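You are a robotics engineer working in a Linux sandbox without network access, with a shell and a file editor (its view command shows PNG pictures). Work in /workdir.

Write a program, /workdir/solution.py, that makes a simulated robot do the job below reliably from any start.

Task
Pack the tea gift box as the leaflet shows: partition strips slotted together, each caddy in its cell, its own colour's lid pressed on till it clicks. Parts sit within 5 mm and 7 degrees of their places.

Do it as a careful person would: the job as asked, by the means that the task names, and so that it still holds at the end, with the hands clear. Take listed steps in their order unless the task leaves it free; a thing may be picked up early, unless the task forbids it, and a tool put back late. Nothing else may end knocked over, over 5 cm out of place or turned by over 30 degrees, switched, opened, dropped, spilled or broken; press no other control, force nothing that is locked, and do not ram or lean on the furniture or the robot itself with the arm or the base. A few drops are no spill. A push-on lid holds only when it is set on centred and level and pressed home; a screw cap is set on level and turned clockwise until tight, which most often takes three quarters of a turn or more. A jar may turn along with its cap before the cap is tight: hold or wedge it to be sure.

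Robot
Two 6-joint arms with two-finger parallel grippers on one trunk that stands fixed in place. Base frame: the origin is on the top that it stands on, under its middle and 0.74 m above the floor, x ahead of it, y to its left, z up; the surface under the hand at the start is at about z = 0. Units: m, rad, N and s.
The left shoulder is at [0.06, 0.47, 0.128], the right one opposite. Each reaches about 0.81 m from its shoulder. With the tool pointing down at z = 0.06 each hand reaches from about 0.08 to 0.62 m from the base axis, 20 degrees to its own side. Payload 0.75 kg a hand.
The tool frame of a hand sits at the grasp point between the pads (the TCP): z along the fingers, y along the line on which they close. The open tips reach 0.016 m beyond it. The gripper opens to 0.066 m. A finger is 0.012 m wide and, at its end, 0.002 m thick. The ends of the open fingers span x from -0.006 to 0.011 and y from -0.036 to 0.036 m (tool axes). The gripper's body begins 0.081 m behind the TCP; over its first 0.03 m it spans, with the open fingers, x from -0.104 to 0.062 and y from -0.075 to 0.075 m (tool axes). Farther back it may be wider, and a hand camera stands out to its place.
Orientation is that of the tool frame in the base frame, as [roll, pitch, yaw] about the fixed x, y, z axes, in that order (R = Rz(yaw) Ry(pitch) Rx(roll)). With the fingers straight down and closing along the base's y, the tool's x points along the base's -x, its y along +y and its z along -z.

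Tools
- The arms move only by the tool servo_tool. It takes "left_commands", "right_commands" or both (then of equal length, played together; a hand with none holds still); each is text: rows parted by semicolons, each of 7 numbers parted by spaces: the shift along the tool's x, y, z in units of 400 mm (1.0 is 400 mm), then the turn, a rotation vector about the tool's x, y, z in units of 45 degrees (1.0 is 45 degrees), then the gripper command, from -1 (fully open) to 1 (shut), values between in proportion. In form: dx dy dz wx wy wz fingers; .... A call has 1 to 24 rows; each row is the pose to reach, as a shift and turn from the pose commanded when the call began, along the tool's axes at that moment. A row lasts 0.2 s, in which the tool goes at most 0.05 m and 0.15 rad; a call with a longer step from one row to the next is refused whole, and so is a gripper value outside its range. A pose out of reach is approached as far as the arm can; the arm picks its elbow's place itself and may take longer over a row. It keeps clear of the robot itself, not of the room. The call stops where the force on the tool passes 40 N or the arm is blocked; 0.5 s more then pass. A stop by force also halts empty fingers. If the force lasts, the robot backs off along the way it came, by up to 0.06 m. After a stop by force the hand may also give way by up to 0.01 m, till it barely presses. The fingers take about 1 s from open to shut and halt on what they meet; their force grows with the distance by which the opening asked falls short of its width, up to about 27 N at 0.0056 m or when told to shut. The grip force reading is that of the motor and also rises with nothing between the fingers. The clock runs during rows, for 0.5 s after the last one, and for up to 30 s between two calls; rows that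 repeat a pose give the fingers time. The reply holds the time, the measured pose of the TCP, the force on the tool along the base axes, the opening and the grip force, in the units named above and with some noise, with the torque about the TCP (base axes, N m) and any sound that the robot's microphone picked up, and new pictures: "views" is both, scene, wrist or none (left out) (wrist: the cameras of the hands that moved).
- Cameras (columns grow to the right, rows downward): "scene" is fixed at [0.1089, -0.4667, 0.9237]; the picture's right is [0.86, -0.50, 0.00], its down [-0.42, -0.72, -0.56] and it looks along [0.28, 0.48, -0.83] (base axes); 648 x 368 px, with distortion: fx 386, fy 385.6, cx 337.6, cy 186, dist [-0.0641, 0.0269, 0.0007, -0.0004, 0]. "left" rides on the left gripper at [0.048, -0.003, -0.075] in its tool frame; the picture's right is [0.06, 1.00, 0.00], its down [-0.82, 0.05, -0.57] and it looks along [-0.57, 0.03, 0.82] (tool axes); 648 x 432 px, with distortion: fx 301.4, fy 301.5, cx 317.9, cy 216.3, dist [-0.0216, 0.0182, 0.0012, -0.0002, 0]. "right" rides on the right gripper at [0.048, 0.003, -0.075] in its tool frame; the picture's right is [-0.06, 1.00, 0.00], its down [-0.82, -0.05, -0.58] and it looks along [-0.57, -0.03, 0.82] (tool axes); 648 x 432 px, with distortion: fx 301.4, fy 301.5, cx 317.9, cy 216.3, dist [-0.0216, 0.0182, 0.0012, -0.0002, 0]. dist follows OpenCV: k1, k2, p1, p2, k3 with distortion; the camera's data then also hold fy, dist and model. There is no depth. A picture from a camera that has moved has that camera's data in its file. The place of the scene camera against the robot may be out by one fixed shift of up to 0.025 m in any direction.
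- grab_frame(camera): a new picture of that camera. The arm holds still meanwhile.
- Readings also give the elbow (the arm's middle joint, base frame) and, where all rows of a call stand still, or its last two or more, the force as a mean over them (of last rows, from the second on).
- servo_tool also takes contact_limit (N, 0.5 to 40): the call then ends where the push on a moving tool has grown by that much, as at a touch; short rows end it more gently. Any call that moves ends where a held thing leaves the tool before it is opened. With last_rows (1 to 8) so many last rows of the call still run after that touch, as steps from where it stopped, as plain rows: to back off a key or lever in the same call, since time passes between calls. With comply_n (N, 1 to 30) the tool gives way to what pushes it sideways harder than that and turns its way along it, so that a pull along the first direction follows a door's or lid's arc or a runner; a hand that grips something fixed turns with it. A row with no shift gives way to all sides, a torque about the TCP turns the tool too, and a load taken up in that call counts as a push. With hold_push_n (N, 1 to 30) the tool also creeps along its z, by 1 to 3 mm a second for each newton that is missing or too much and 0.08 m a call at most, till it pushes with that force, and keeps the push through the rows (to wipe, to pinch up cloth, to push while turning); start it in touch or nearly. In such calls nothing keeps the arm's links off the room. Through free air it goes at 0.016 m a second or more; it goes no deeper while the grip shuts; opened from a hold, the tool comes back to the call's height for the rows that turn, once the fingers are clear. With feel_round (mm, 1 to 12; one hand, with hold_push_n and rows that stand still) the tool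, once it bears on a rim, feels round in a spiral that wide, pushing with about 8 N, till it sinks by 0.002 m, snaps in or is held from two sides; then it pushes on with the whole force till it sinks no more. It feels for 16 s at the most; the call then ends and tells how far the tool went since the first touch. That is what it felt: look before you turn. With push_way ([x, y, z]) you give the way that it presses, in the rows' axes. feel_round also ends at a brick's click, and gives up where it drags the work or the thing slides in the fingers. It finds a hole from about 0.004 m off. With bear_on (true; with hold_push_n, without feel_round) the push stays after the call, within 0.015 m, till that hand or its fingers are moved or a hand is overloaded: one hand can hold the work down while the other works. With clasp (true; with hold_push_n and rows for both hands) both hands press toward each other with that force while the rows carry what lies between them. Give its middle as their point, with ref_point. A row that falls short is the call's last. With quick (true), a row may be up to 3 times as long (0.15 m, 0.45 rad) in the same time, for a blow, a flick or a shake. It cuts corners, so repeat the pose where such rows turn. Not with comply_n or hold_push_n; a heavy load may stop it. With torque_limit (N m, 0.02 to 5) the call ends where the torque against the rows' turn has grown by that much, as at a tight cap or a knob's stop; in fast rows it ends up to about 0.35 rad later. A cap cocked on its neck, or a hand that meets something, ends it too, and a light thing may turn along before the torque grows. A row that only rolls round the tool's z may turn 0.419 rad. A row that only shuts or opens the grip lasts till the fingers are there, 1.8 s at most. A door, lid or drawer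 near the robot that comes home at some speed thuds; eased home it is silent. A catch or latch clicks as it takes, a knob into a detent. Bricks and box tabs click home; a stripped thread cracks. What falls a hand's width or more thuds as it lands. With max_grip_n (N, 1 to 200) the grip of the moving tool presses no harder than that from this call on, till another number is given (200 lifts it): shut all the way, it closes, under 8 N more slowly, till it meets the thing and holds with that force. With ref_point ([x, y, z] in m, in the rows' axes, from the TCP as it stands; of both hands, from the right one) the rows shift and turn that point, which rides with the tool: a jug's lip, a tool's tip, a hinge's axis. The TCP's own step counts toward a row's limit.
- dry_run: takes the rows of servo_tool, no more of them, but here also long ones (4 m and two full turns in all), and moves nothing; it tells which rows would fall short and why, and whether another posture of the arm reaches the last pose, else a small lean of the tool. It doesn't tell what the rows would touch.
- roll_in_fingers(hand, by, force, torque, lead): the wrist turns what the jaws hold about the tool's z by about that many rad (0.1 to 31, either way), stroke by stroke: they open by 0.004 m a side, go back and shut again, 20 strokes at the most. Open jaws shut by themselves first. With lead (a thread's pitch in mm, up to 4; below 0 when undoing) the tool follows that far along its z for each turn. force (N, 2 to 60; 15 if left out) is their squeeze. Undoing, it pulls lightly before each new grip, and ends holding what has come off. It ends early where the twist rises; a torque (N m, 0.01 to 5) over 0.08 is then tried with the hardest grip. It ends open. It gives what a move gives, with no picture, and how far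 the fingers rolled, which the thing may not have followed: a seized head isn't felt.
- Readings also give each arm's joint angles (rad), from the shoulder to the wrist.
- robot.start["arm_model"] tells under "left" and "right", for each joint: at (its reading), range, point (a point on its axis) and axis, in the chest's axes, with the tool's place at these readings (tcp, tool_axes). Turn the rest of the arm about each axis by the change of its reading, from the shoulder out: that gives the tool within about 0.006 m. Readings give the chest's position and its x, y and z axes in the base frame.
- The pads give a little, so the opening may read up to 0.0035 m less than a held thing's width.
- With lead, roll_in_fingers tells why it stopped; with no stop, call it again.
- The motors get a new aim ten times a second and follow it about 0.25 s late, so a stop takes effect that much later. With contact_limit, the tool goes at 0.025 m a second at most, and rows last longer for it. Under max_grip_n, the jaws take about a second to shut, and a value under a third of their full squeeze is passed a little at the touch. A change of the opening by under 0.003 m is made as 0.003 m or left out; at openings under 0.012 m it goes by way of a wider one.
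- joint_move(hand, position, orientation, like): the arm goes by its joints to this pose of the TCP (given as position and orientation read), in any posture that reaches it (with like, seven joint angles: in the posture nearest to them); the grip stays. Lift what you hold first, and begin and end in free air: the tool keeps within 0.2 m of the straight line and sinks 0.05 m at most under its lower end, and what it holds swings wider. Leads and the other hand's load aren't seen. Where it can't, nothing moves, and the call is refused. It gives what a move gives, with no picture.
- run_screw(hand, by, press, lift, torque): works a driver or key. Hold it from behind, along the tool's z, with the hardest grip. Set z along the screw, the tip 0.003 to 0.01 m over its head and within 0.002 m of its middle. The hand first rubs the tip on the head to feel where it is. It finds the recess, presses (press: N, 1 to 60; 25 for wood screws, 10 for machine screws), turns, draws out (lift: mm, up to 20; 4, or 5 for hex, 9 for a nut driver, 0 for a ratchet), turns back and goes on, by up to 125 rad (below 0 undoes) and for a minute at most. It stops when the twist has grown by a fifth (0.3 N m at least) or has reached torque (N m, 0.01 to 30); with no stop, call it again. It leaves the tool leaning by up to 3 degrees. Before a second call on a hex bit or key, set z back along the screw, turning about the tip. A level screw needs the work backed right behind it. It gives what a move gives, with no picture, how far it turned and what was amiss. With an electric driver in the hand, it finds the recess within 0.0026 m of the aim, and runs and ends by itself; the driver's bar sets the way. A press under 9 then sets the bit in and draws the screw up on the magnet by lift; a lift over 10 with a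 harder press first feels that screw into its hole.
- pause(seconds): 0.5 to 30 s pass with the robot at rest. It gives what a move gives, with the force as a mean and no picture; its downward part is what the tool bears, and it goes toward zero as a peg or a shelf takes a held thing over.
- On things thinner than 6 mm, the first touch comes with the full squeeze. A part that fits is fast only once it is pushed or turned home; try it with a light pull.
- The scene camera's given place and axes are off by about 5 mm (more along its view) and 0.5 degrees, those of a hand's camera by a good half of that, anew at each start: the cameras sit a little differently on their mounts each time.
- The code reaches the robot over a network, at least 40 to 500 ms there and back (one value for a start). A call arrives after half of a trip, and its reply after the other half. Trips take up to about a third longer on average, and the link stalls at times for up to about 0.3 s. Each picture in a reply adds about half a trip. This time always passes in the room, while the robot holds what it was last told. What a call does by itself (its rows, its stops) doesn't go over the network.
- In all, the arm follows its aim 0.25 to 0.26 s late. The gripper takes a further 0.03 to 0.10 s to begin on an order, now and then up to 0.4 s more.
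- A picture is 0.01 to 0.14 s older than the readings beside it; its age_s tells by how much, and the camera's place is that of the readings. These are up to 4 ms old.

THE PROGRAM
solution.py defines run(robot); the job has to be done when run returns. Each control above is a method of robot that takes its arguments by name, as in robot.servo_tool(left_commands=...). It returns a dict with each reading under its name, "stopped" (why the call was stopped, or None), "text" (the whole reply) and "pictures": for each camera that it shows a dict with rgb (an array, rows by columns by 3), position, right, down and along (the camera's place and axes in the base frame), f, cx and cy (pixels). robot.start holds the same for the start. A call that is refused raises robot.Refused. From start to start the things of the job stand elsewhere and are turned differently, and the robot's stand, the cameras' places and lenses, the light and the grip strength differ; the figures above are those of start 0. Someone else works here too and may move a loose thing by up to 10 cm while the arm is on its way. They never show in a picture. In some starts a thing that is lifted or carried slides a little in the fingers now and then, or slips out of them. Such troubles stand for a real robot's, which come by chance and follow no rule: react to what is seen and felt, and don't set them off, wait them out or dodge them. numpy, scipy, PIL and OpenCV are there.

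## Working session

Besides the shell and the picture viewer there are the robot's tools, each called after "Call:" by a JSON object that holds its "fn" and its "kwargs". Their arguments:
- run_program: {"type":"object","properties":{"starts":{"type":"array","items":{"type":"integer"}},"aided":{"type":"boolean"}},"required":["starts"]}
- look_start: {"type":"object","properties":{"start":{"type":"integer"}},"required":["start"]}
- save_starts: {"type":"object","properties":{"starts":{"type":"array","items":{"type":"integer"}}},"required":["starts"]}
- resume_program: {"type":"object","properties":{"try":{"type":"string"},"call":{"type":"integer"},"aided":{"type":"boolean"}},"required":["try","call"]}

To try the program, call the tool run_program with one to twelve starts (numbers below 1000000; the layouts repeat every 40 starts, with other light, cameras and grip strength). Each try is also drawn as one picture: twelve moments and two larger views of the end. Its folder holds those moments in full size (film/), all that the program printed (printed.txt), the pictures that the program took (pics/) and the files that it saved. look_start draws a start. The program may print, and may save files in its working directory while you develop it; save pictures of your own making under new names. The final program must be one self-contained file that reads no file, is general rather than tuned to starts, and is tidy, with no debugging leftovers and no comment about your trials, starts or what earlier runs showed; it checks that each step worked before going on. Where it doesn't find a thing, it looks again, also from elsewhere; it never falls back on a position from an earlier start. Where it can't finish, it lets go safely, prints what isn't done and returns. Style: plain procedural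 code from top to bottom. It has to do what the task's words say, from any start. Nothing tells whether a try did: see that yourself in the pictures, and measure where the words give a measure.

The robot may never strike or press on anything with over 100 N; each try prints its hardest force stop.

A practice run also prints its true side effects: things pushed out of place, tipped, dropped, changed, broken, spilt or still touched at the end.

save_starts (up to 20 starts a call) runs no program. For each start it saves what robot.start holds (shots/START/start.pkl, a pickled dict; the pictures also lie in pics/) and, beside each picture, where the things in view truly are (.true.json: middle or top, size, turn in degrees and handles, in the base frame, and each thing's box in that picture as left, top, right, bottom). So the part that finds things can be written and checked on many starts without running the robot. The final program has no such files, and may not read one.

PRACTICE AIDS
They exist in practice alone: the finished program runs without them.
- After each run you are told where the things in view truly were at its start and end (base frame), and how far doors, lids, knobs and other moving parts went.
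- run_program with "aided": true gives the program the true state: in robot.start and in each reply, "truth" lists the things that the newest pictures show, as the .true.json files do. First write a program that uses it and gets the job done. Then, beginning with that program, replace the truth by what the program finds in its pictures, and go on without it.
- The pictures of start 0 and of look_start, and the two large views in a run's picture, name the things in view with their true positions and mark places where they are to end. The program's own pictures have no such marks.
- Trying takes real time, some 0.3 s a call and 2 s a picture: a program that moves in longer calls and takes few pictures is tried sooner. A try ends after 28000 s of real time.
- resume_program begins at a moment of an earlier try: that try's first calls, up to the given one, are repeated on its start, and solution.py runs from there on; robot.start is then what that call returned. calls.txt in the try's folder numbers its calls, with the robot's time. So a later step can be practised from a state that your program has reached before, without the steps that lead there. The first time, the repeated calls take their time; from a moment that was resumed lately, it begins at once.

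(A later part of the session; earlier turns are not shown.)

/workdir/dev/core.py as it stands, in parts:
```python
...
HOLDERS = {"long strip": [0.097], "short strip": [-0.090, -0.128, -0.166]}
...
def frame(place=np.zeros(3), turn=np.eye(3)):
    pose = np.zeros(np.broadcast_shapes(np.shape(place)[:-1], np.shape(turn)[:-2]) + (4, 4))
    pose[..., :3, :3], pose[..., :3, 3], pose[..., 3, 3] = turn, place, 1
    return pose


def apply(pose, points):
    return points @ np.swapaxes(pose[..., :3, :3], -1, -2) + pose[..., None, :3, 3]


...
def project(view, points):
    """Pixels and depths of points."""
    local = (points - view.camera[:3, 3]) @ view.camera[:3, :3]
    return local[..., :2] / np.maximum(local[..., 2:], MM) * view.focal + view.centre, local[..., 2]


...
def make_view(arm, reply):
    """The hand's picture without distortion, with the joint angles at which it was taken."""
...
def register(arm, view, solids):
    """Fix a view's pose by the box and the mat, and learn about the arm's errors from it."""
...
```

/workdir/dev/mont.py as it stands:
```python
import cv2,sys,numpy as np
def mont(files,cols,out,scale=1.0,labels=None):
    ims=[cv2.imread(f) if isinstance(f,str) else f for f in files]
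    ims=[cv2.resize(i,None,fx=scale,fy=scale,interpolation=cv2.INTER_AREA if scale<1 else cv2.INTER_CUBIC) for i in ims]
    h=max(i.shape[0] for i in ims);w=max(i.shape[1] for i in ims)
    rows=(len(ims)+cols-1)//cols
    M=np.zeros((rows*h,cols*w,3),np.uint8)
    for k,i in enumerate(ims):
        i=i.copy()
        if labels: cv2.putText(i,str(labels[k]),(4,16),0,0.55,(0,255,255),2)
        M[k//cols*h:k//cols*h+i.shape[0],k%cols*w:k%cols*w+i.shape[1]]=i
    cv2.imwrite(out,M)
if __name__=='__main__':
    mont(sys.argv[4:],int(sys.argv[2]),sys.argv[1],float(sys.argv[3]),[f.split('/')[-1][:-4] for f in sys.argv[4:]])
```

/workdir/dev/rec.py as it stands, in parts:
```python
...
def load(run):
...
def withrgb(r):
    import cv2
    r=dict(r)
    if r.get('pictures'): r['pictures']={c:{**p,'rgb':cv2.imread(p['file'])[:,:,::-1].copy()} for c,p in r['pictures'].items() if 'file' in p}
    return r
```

View /workdir/tmp/a.png

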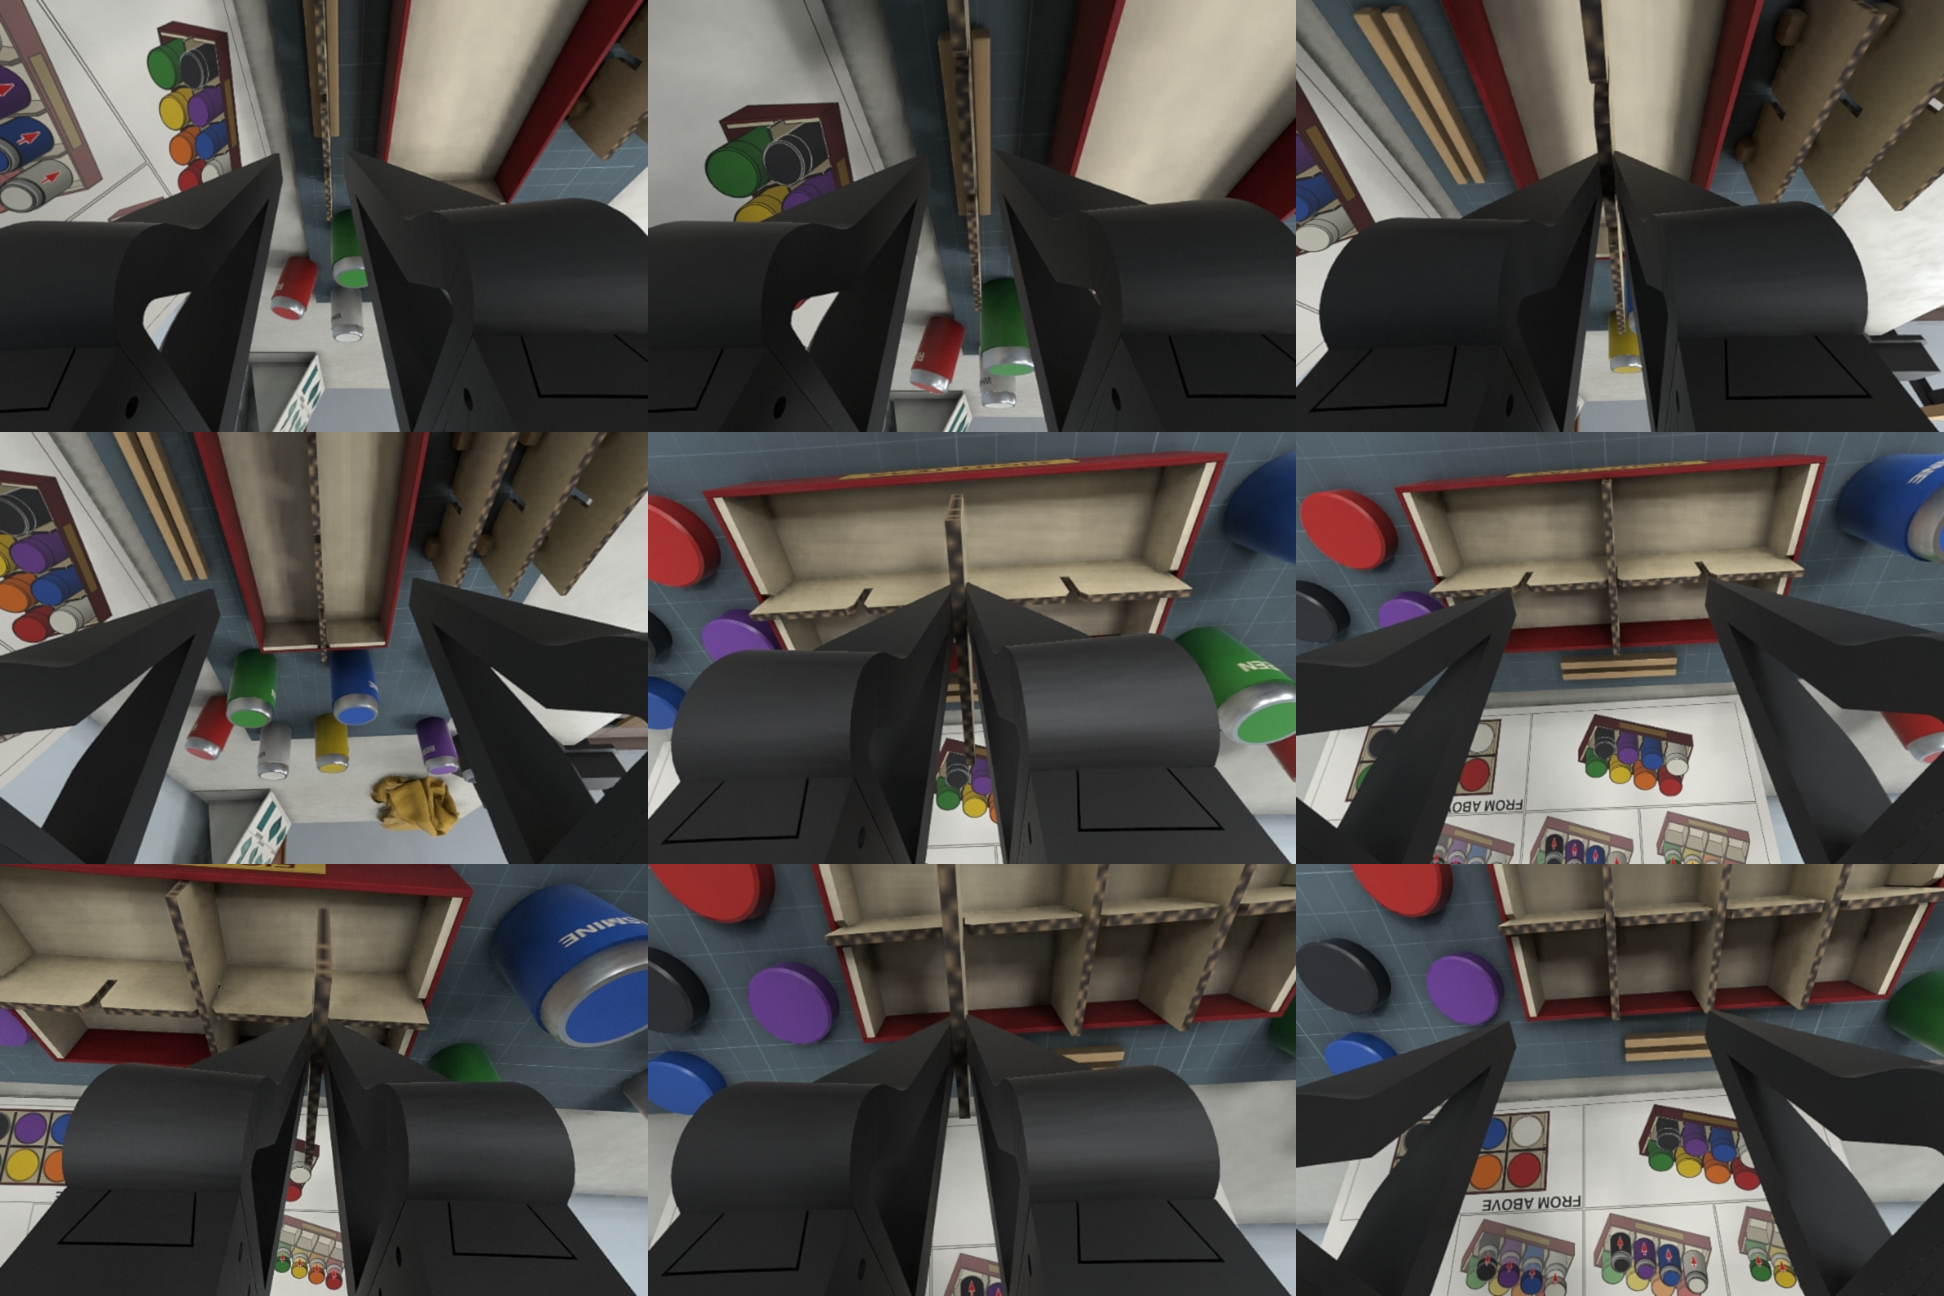

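Call:
{"fn": "resume_program", "kwargs": {"try": "013_start0", "call": 117, "aided": true}}

```text
start 0: the program crashed; ended at 475 s after 70 calls; force stops 0; side effects: none; picture: runs/014_start0/film.png
truly, at the start (base frame, m): long partition strip middle [0.497, -0.05, 0.031], turned -90.0 degrees; short partition strip middle [0.234, -0.05, 0.031], turned -90.0 degrees; short partition strip middle [0.272, -0.05, 0.031], turned -90.0 degrees; short partition strip middle [0.31, -0.05, 0.031], turned -90.0 degrees; tea caddy middle [0.546, 0.212, 0.039], turned 67.0 degrees; tea caddy middle [0.25, 0.132, 0.043], turned 33.0 degrees; tea caddy middle [0.396, 0.265, 0.043], turned -111.0 degrees; tea caddy middle [0.474, 0.118, 0.043], turned -110.0 degrees; tea caddy middle [0.479, 0.288, 0.043], turned 65.0 degrees; tea caddy middle [0.372, 0.12, 0.043], turned -78.0 degrees; tea caddy middle [0.245, 0.289, 0.043], turned 71.0 degrees; tea caddy middle [0.166, 0.366, 0.035], turned 159.0 degrees; red caddy lid middle [0.372, -0.22, 0.016], turned -90.0 degrees; orange caddy lid middle [0.257, -0.301, 0.016], turned 14.0 degrees; green caddy lid middle [0.462, -0.387, 0.016], turned -55.0 degrees; white caddy lid middle [0.16, -0.168, 0.008], turned 2.0 degrees
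truly, at the end (base frame, m): long partition strip middle [0.401, -0.051, 0.035], turned -90.0 degrees; short partition strip middle [0.402, -0.104, 0.035], turned 180.0 degrees; short partition strip middle [0.401, 0.003, 0.035], turned 0.0 degrees; short partition strip middle [0.401, -0.05, 0.035], turned -180.0 degrees; tea caddy middle [0.585, 0.213, 0.023], turned 92.0 degrees; tea caddy middle [0.428, -0.023, 0.047], turned 63.0 degrees; tea caddy middle [0.295, 0.048, 0.031], turned -178.0 degrees; tea caddy middle [0.474, 0.118, 0.043], turned -110.0 degrees; tea caddy middle [0.479, 0.288, 0.043], turned 65.0 degrees; tea caddy middle [0.372, 0.12, 0.043], turned -78.0 degrees; tea caddy middle [0.245, 0.289, 0.043], turned 71.0 degrees; tea caddy middle [0.166, 0.366, 0.035], turned 159.0 degrees; red caddy lid middle [0.372, -0.22, 0.016], turned -90.0 degrees; orange caddy lid middle [0.257, -0.301, 0.016], turned 14.0 degrees; yellow caddy lid middle [0.23, -0.228, 0.016], turned 8.0 degrees; green caddy lid middle [0.462, -0.387, 0.016], turned -55.0 degrees
Traceback (most recent call last):
  File "solution.py", line 1202, in run
    bring(world,thing,goal,entry)
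    ~~~~~^^^^^^^^^^^^^^^^^^^^^^^^
  File "solution.py", line 1140, in bring
    pick(world, arm, thing, grasp)
    ~~~~^^^^^^^^^^^^^^^^^^^^^^^^^^
  File "solution.py", line 1096, in pick
    sight(world, arm, thing)
    ~~~~~^^^^^^^^^^^^^^^^^^^
  File "solution.py", line 1087, in sight
    raise Trouble("it is not where it was")
<run_path>.Trouble: it is not where it was
```

```bash
cd /workdir/runs/014_start0; cat log.txt; cd /workdir/dev; cat > pics.py <<'EOF'
import sys,glob,cv2
from mont import mont
d=glob.glob(f'/workdir/runs/{sys.argv[1]}*')[0]
import rec
L=rec.load(d); off=int(sys.argv[2]); lo,hi=int(sys.argv[3]),int(sys.argv[4]); F=[];N=[]
for k,(n,kw,r) in enumerate(L):
    if lo<=k+off<=hi and k:
        for c,p in (r.get('pictures') or {}).items():
            if 'file' in p: F.append(p['file']);N.append(f'{k+off} {c[0]}')
sc=float(sys.argv[5]) if len(sys.argv)>5 else (1 if len(F)<=6 else .62)
mont(F,min(len(F),3 if sc>.7 else 4),'/workdir/tmp/a.png',sc,N); print(len(F))
EOF
python pics.py 014_start0 117 117 200
```

```text
[117] STEP 4 caddy red t 254 cpu 0.518
[117] plan caddy red left True (154,262,71 h1 l8 r-1) (27,82,81 h0 l20 r0)
[119] sight False [ 0.  0.  0. -0. -0.  0.] 79 0.777 [-0.2 -0.2 -1.7  0.8  1.5 -0.5]
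[120] sight False [ 0.  0. -0. -0. -0. -0.] 96 0.592 [-0.3  0.3  0.5 -0.  -0.4  0. ]
[126] down 0.475 None [ 0.7  0.3 -0.5  0.1 -0.  -0.1]
[127] width 0.0446 26.5
[131] grip 48 0.0208 [ 1.5  0.1 -0.6 -0.1  1.8  0. ]
[131] put True [ 0.1  0.3  0.2  0.  -0.1 -0.1]
[137] down 3.07 None [ 0.9  0.1 -3.1 -0.  -0.  -0.2] [1.4, -1.9, 3.7]
[140] STEP 5 caddy orange t 358 cpu 1.26
[140] plan caddy orange right True (-151,181,77 h60 l28 r-0) (27,26,82 h90 l28 r0)
[142] sight True [ 0.1 -0.3 -0.1 -0.   0.  -0. ] 35 0.7 [-0.3 -0.7  0.1  0.  -0.  -0. ]
[143] sight True [-0.1 -0.3 -0.1  0.   0.   0. ] 72 0.678 [-0.   0.1 -0.2  0.  -0.1 -0. ]
[149] down 2.03 None [ 0.2 -1.9 -2.  -0.5  0.2  0. ]
[150] width 0.0446 26.8
[153] grip 82 0.72 [-0.3  0.1  0.   0.1 -0.5 -0. ]
[153] put True [ 0.2 -0.   0.3  0.   0.  -0.1]
[159] down 5.79 None [-0.   0.5 -5.8 -0.5  0.3 -0.3] [2.6, 2.3, 3.9]
[162] STEP 6 caddy yellow t 361 cpu 1.99
[162] plan caddy yellow left False (-0,314,75 h-15 l0 r0) (-97,49,75 h-15 l-0 r0)
[164] sight True [ 0.3 -0.1  0.4 -0.  -0.   0. ] 96 0.865 [-0.2 -0.2  0.1 -0.3  0.  -0.7]
[165] sight True [ 0.4  0.1  0.4 -0.  -0.   0. ] 96 0.865 [-0.   0.2  0.  -0.1 -0.  -0.1]
[171] down -0.0196 None [ 1.4 -1.   0.  -0.  -0.   0.1]
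[172] width 0.0446 26.8
[175] grip 95 1 [ 0.1  0.8  0.3  0.  -0.1 -0.1]
[175] put True [ 0.8 -0.2 -0.1  0.  -0.  -0. ]
[181] down 9.42 stopped in row 2 (left hand): the force on the tool changed by as much as was asked; the commanded pose now lies on the row's line, as far along as the tool got [-0.6  0.4 -9.4  0.9  0.4  0. ] [-3.3, 6.1, -1.3]
[184] plan caddy yellow right True (-98,53,75 h60 l-0 r0) (27,-24,80 h90 l-0 r0)
[187] sight True [-0.7  0.4 -0.6  0.1 -0.  -0.2] 96 0.0432 [-5.8  0.5  0.  -0.  -0.1  0. ]
13
```

View /workdir/tmp/a.png

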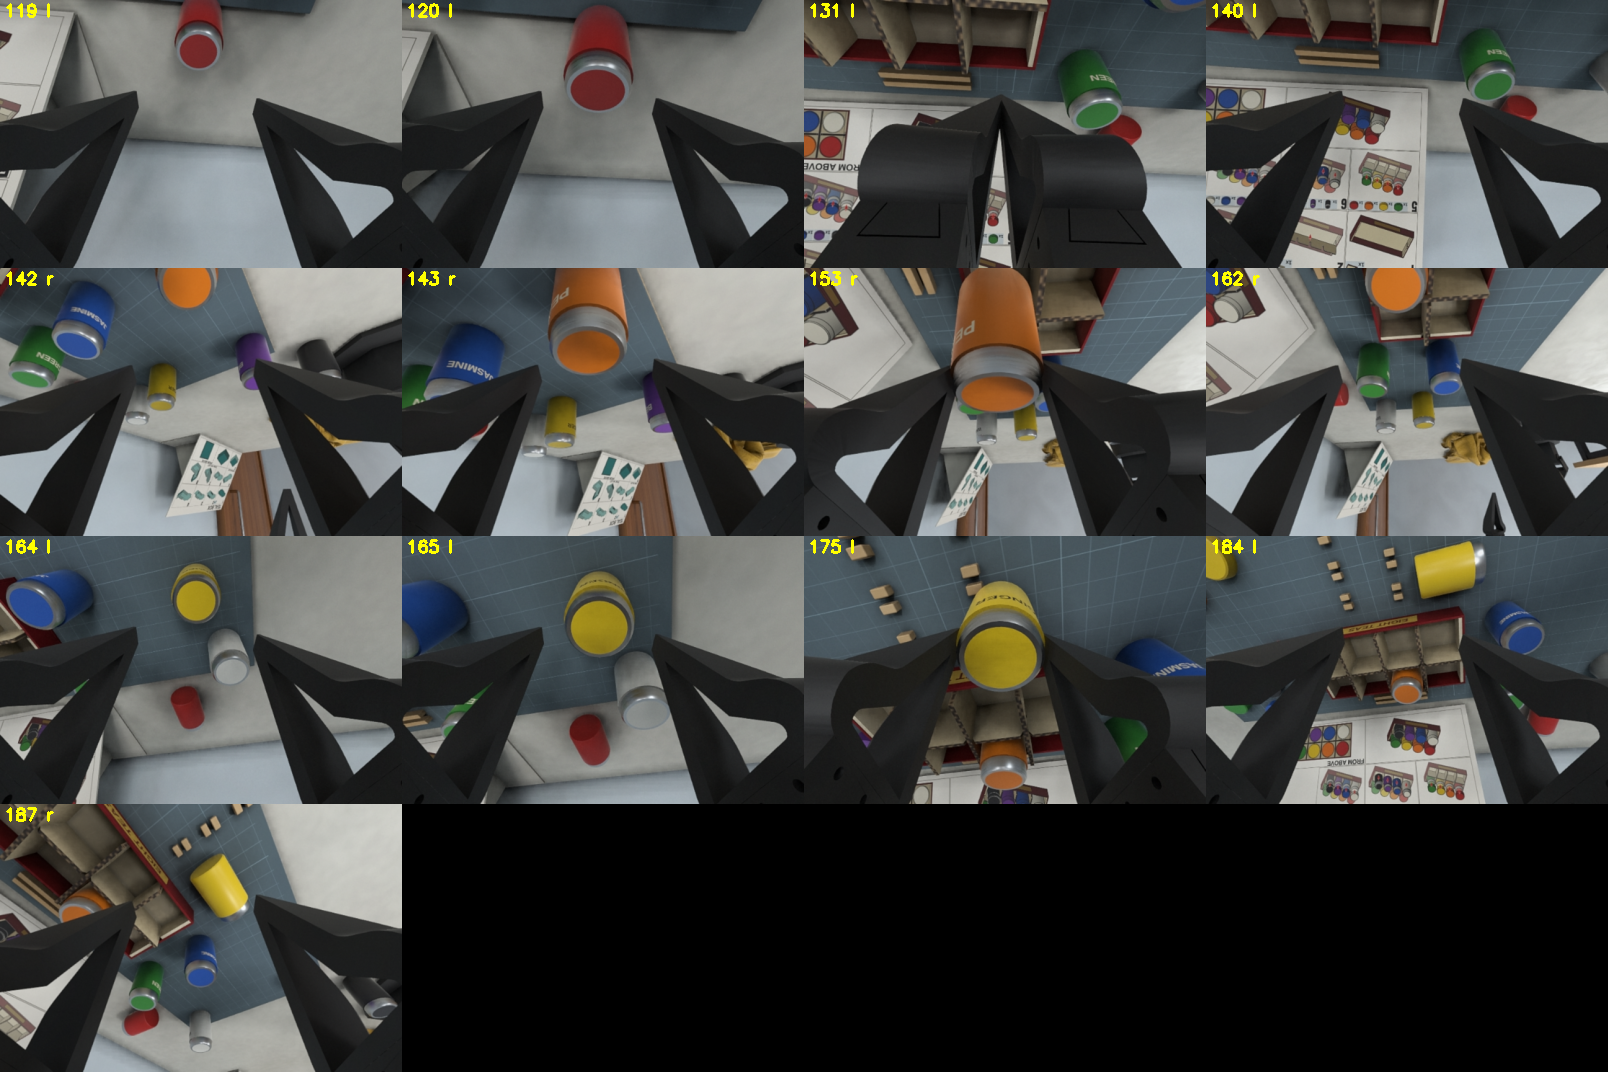

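```bash
cd /workdir/dev; python - <<'EOF'
import rec
L=rec.load('014_start0')
for k,(n,kw,r) in enumerate(L):
    if 126<=k+117<=129:
        print(k+117,n,len(kw.get('left_commands','').split(';')),{a:b for a,b in r.items() if a not in('text','pictures','truth') and not a.startswith('right') and not a.startswith('chest') and 'elbow' not in a})
        if k+117==128: print(r['text'][:900]); print([(t['name'],t['centre'],t['tilt']) for t in r['truth'] if 'tea caddy'==t['name']])
EOF
```

```text
126 servo_tool 8 {'stopped': None, 'time': 326.0, 'left_position': [0.5558, 0.2148, 0.0695], 'left_orientation': [3.119, 0.084, 3.09], 'left_contact_force': [-1.4, 0.2, 2.8], 'left_torque': [0.13, 0.2, -0.05], 'left_gripper_width': 0.0624, 'left_gripper_force': 0.0, 'left_joint angles': [0.496, 0.745, 0.0, 0.956, -0.058, 1.374, 0.454], "left joints allow a turn about the tool's z of": [3.491, -2.618]}
127 servo_tool 3 {'stopped': None, 'time': 327.6, 'left_position': [0.5563, 0.2146, 0.0677], 'left_orientation': [3.119, 0.085, 3.089], 'left_contact_force': [7.0, -4.0, 6.5], 'left_mean force': [0.41, -0.41, 4.11], 'left_torque': [0.18, 0.37, -0.01], 'left_gripper_width': 0.0446, 'left_gripper_force': 26.5, 'left_joint angles': [0.496, 0.747, 0.0, 0.96, -0.058, 1.368, 0.454], "left joints allow a turn about the tool's z of": [3.491, -2.618]}
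128 servo_tool 10 {'stopped': 'stopped in row 6 (left hand): the held thing left the tool; the commanded pose is now the measured one', 'time': 329.8, 'left_position': [0.5553, 0.2166, 0.1203], 'left_orientation': [3.114, 0.073, 3.089], 'left_contact_force': [2.8, -1.1, 1.3], 'left_torque': [0.14, 0.16, 0.01], 'left_gripper_width': 0.0, 'left_gripper_force': 13.8, 'left_joint angles': [0.494, 0.735, 0.0, 0.806, -0.056, 1.546, 0.442], "left joints allow a turn about the tool's z of": [3.491, -2.618], 'stopped in row 6 (left hand)': 'the held thing left the tool; the commanded pose is now the measured one'}
time: 329.8
left_position: [0.5553, 0.2166, 0.1203]
left_orientation: [3.114, 0.073, 3.089]
left_contact_force: [2.8, -1.1, 1.3]
left_torque: [0.14, 0.16, 0.01]
left_gripper_width: 0.0
left_gripper_force: 13.8
left_joint angles: [0.494, 0.735, 0.0, 0.806, -0.056, 1.546, 0.442]
left_elbow: [0.276, 0.354, 0.3112]
right_position: [0.2307, -0.3255, 0.2192]
right_orientation: [3.066, 0.004, -2.459]
right_contact_force: [3.3, 0.7, 3.8]
right_torque: [-0.15, 0.23, 0.06]
right_gripper_width: 0.0659
right_gripper_force: 0.1
right_joint angles: [0.634, -0.45, 0.0, 2.04, 0.077, 1.552, -0.051]
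right_elbow: [-0.0019, -0.5159, 0.4239]
left joints allow a turn about the tool's z of: [3.491, -2.618]
chest position: [0.0002, 0.0001, 0.128]
chest axes: [[1.0, 0.0, 0.0], [0.0, 1.0, 0.0], [0.0, 0.0, 1.0]]
stopped in row 6 (left hand): the held thing left the tool; the commanded pose is now the measured one
[('tea caddy', [0.585, 0.213, 0.023], 90), ('tea caddy', [0.25, 0.132, 0.043], 0), ('tea caddy', [0.396, 0.265, 0.043], 0), ('tea caddy', [0.474, 0.118, 0.043], 0), ('tea caddy', [0.479, 0.288, 0.043], 0), ('tea caddy', [0.372, 0.12, 0.043], 0), ('tea caddy', [0.245, 0.289, 0.043], 0), ('tea caddy', [0.166, 0.366, 0.035], 0)]
129 joint_move 1 {'stopped': None, 'time': 330.6, 'left_position': [0.5551, 0.2168, 0.1203], 'left_orientation': [3.114, 0.072, 3.089], 'left_contact_force': [-8.5, 4.9, -4.3], 'left_torque': [-0.08, -0.34, 0.02], 'left_gripper_width': 0.0, 'left_gripper_force': 14.0, 'left_joint angles': [0.494, 0.737, 0.0, 0.805, -0.056, 1.548, 0.442]}
```

```bash
cd /workdir/dev; cat > t_hold.py <<'EOF'
from core import *
import rec,pickle,cv2
from mont import mont
world,n=pickle.load(open('/workdir/runs/014_start0/w06.pkl','rb'))
L=rec.load('014_start0'); ims=[]
H=[(frame([.097,0,.013]),np.array([.0085,.042,.005]),False)]+[(frame([x,y,.013]),np.array([.0085,.004,.005]),False) for x in HOLDERS['short strip'] for y in (-.042,.042)]
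for k,h in ((140,0),(175,0),(184,0),(187,1)):
    arm=world.arms[h]; V=make_view(arm,rec.withrgb(L[k-117][2])); register(arm,V,world.fixed)
    im=cv2.resize(np.uint8(V.image[...,::-1]),None,fx=2,fy=2,interpolation=cv2.INTER_CUBIC)
    for pose,half,_ in H:
        c=apply(pose,np.array([[a,b,z] for z in (-1,1) for a,b in ((-1,-1),(-1,1),(1,1),(1,-1))])*half); p=np.int32(project(V,c)[0]*2+.5)
        cv2.polylines(im,[p[:4]],True,(255,0,0),1); cv2.polylines(im,[p[4:]],True,(0,255,0),1)
    ims.append(im[:400,100:900])
mont(ims,2,'/workdir/tmp/a.png')
EOF
python t_hold.py
```

```text
(no output)
```

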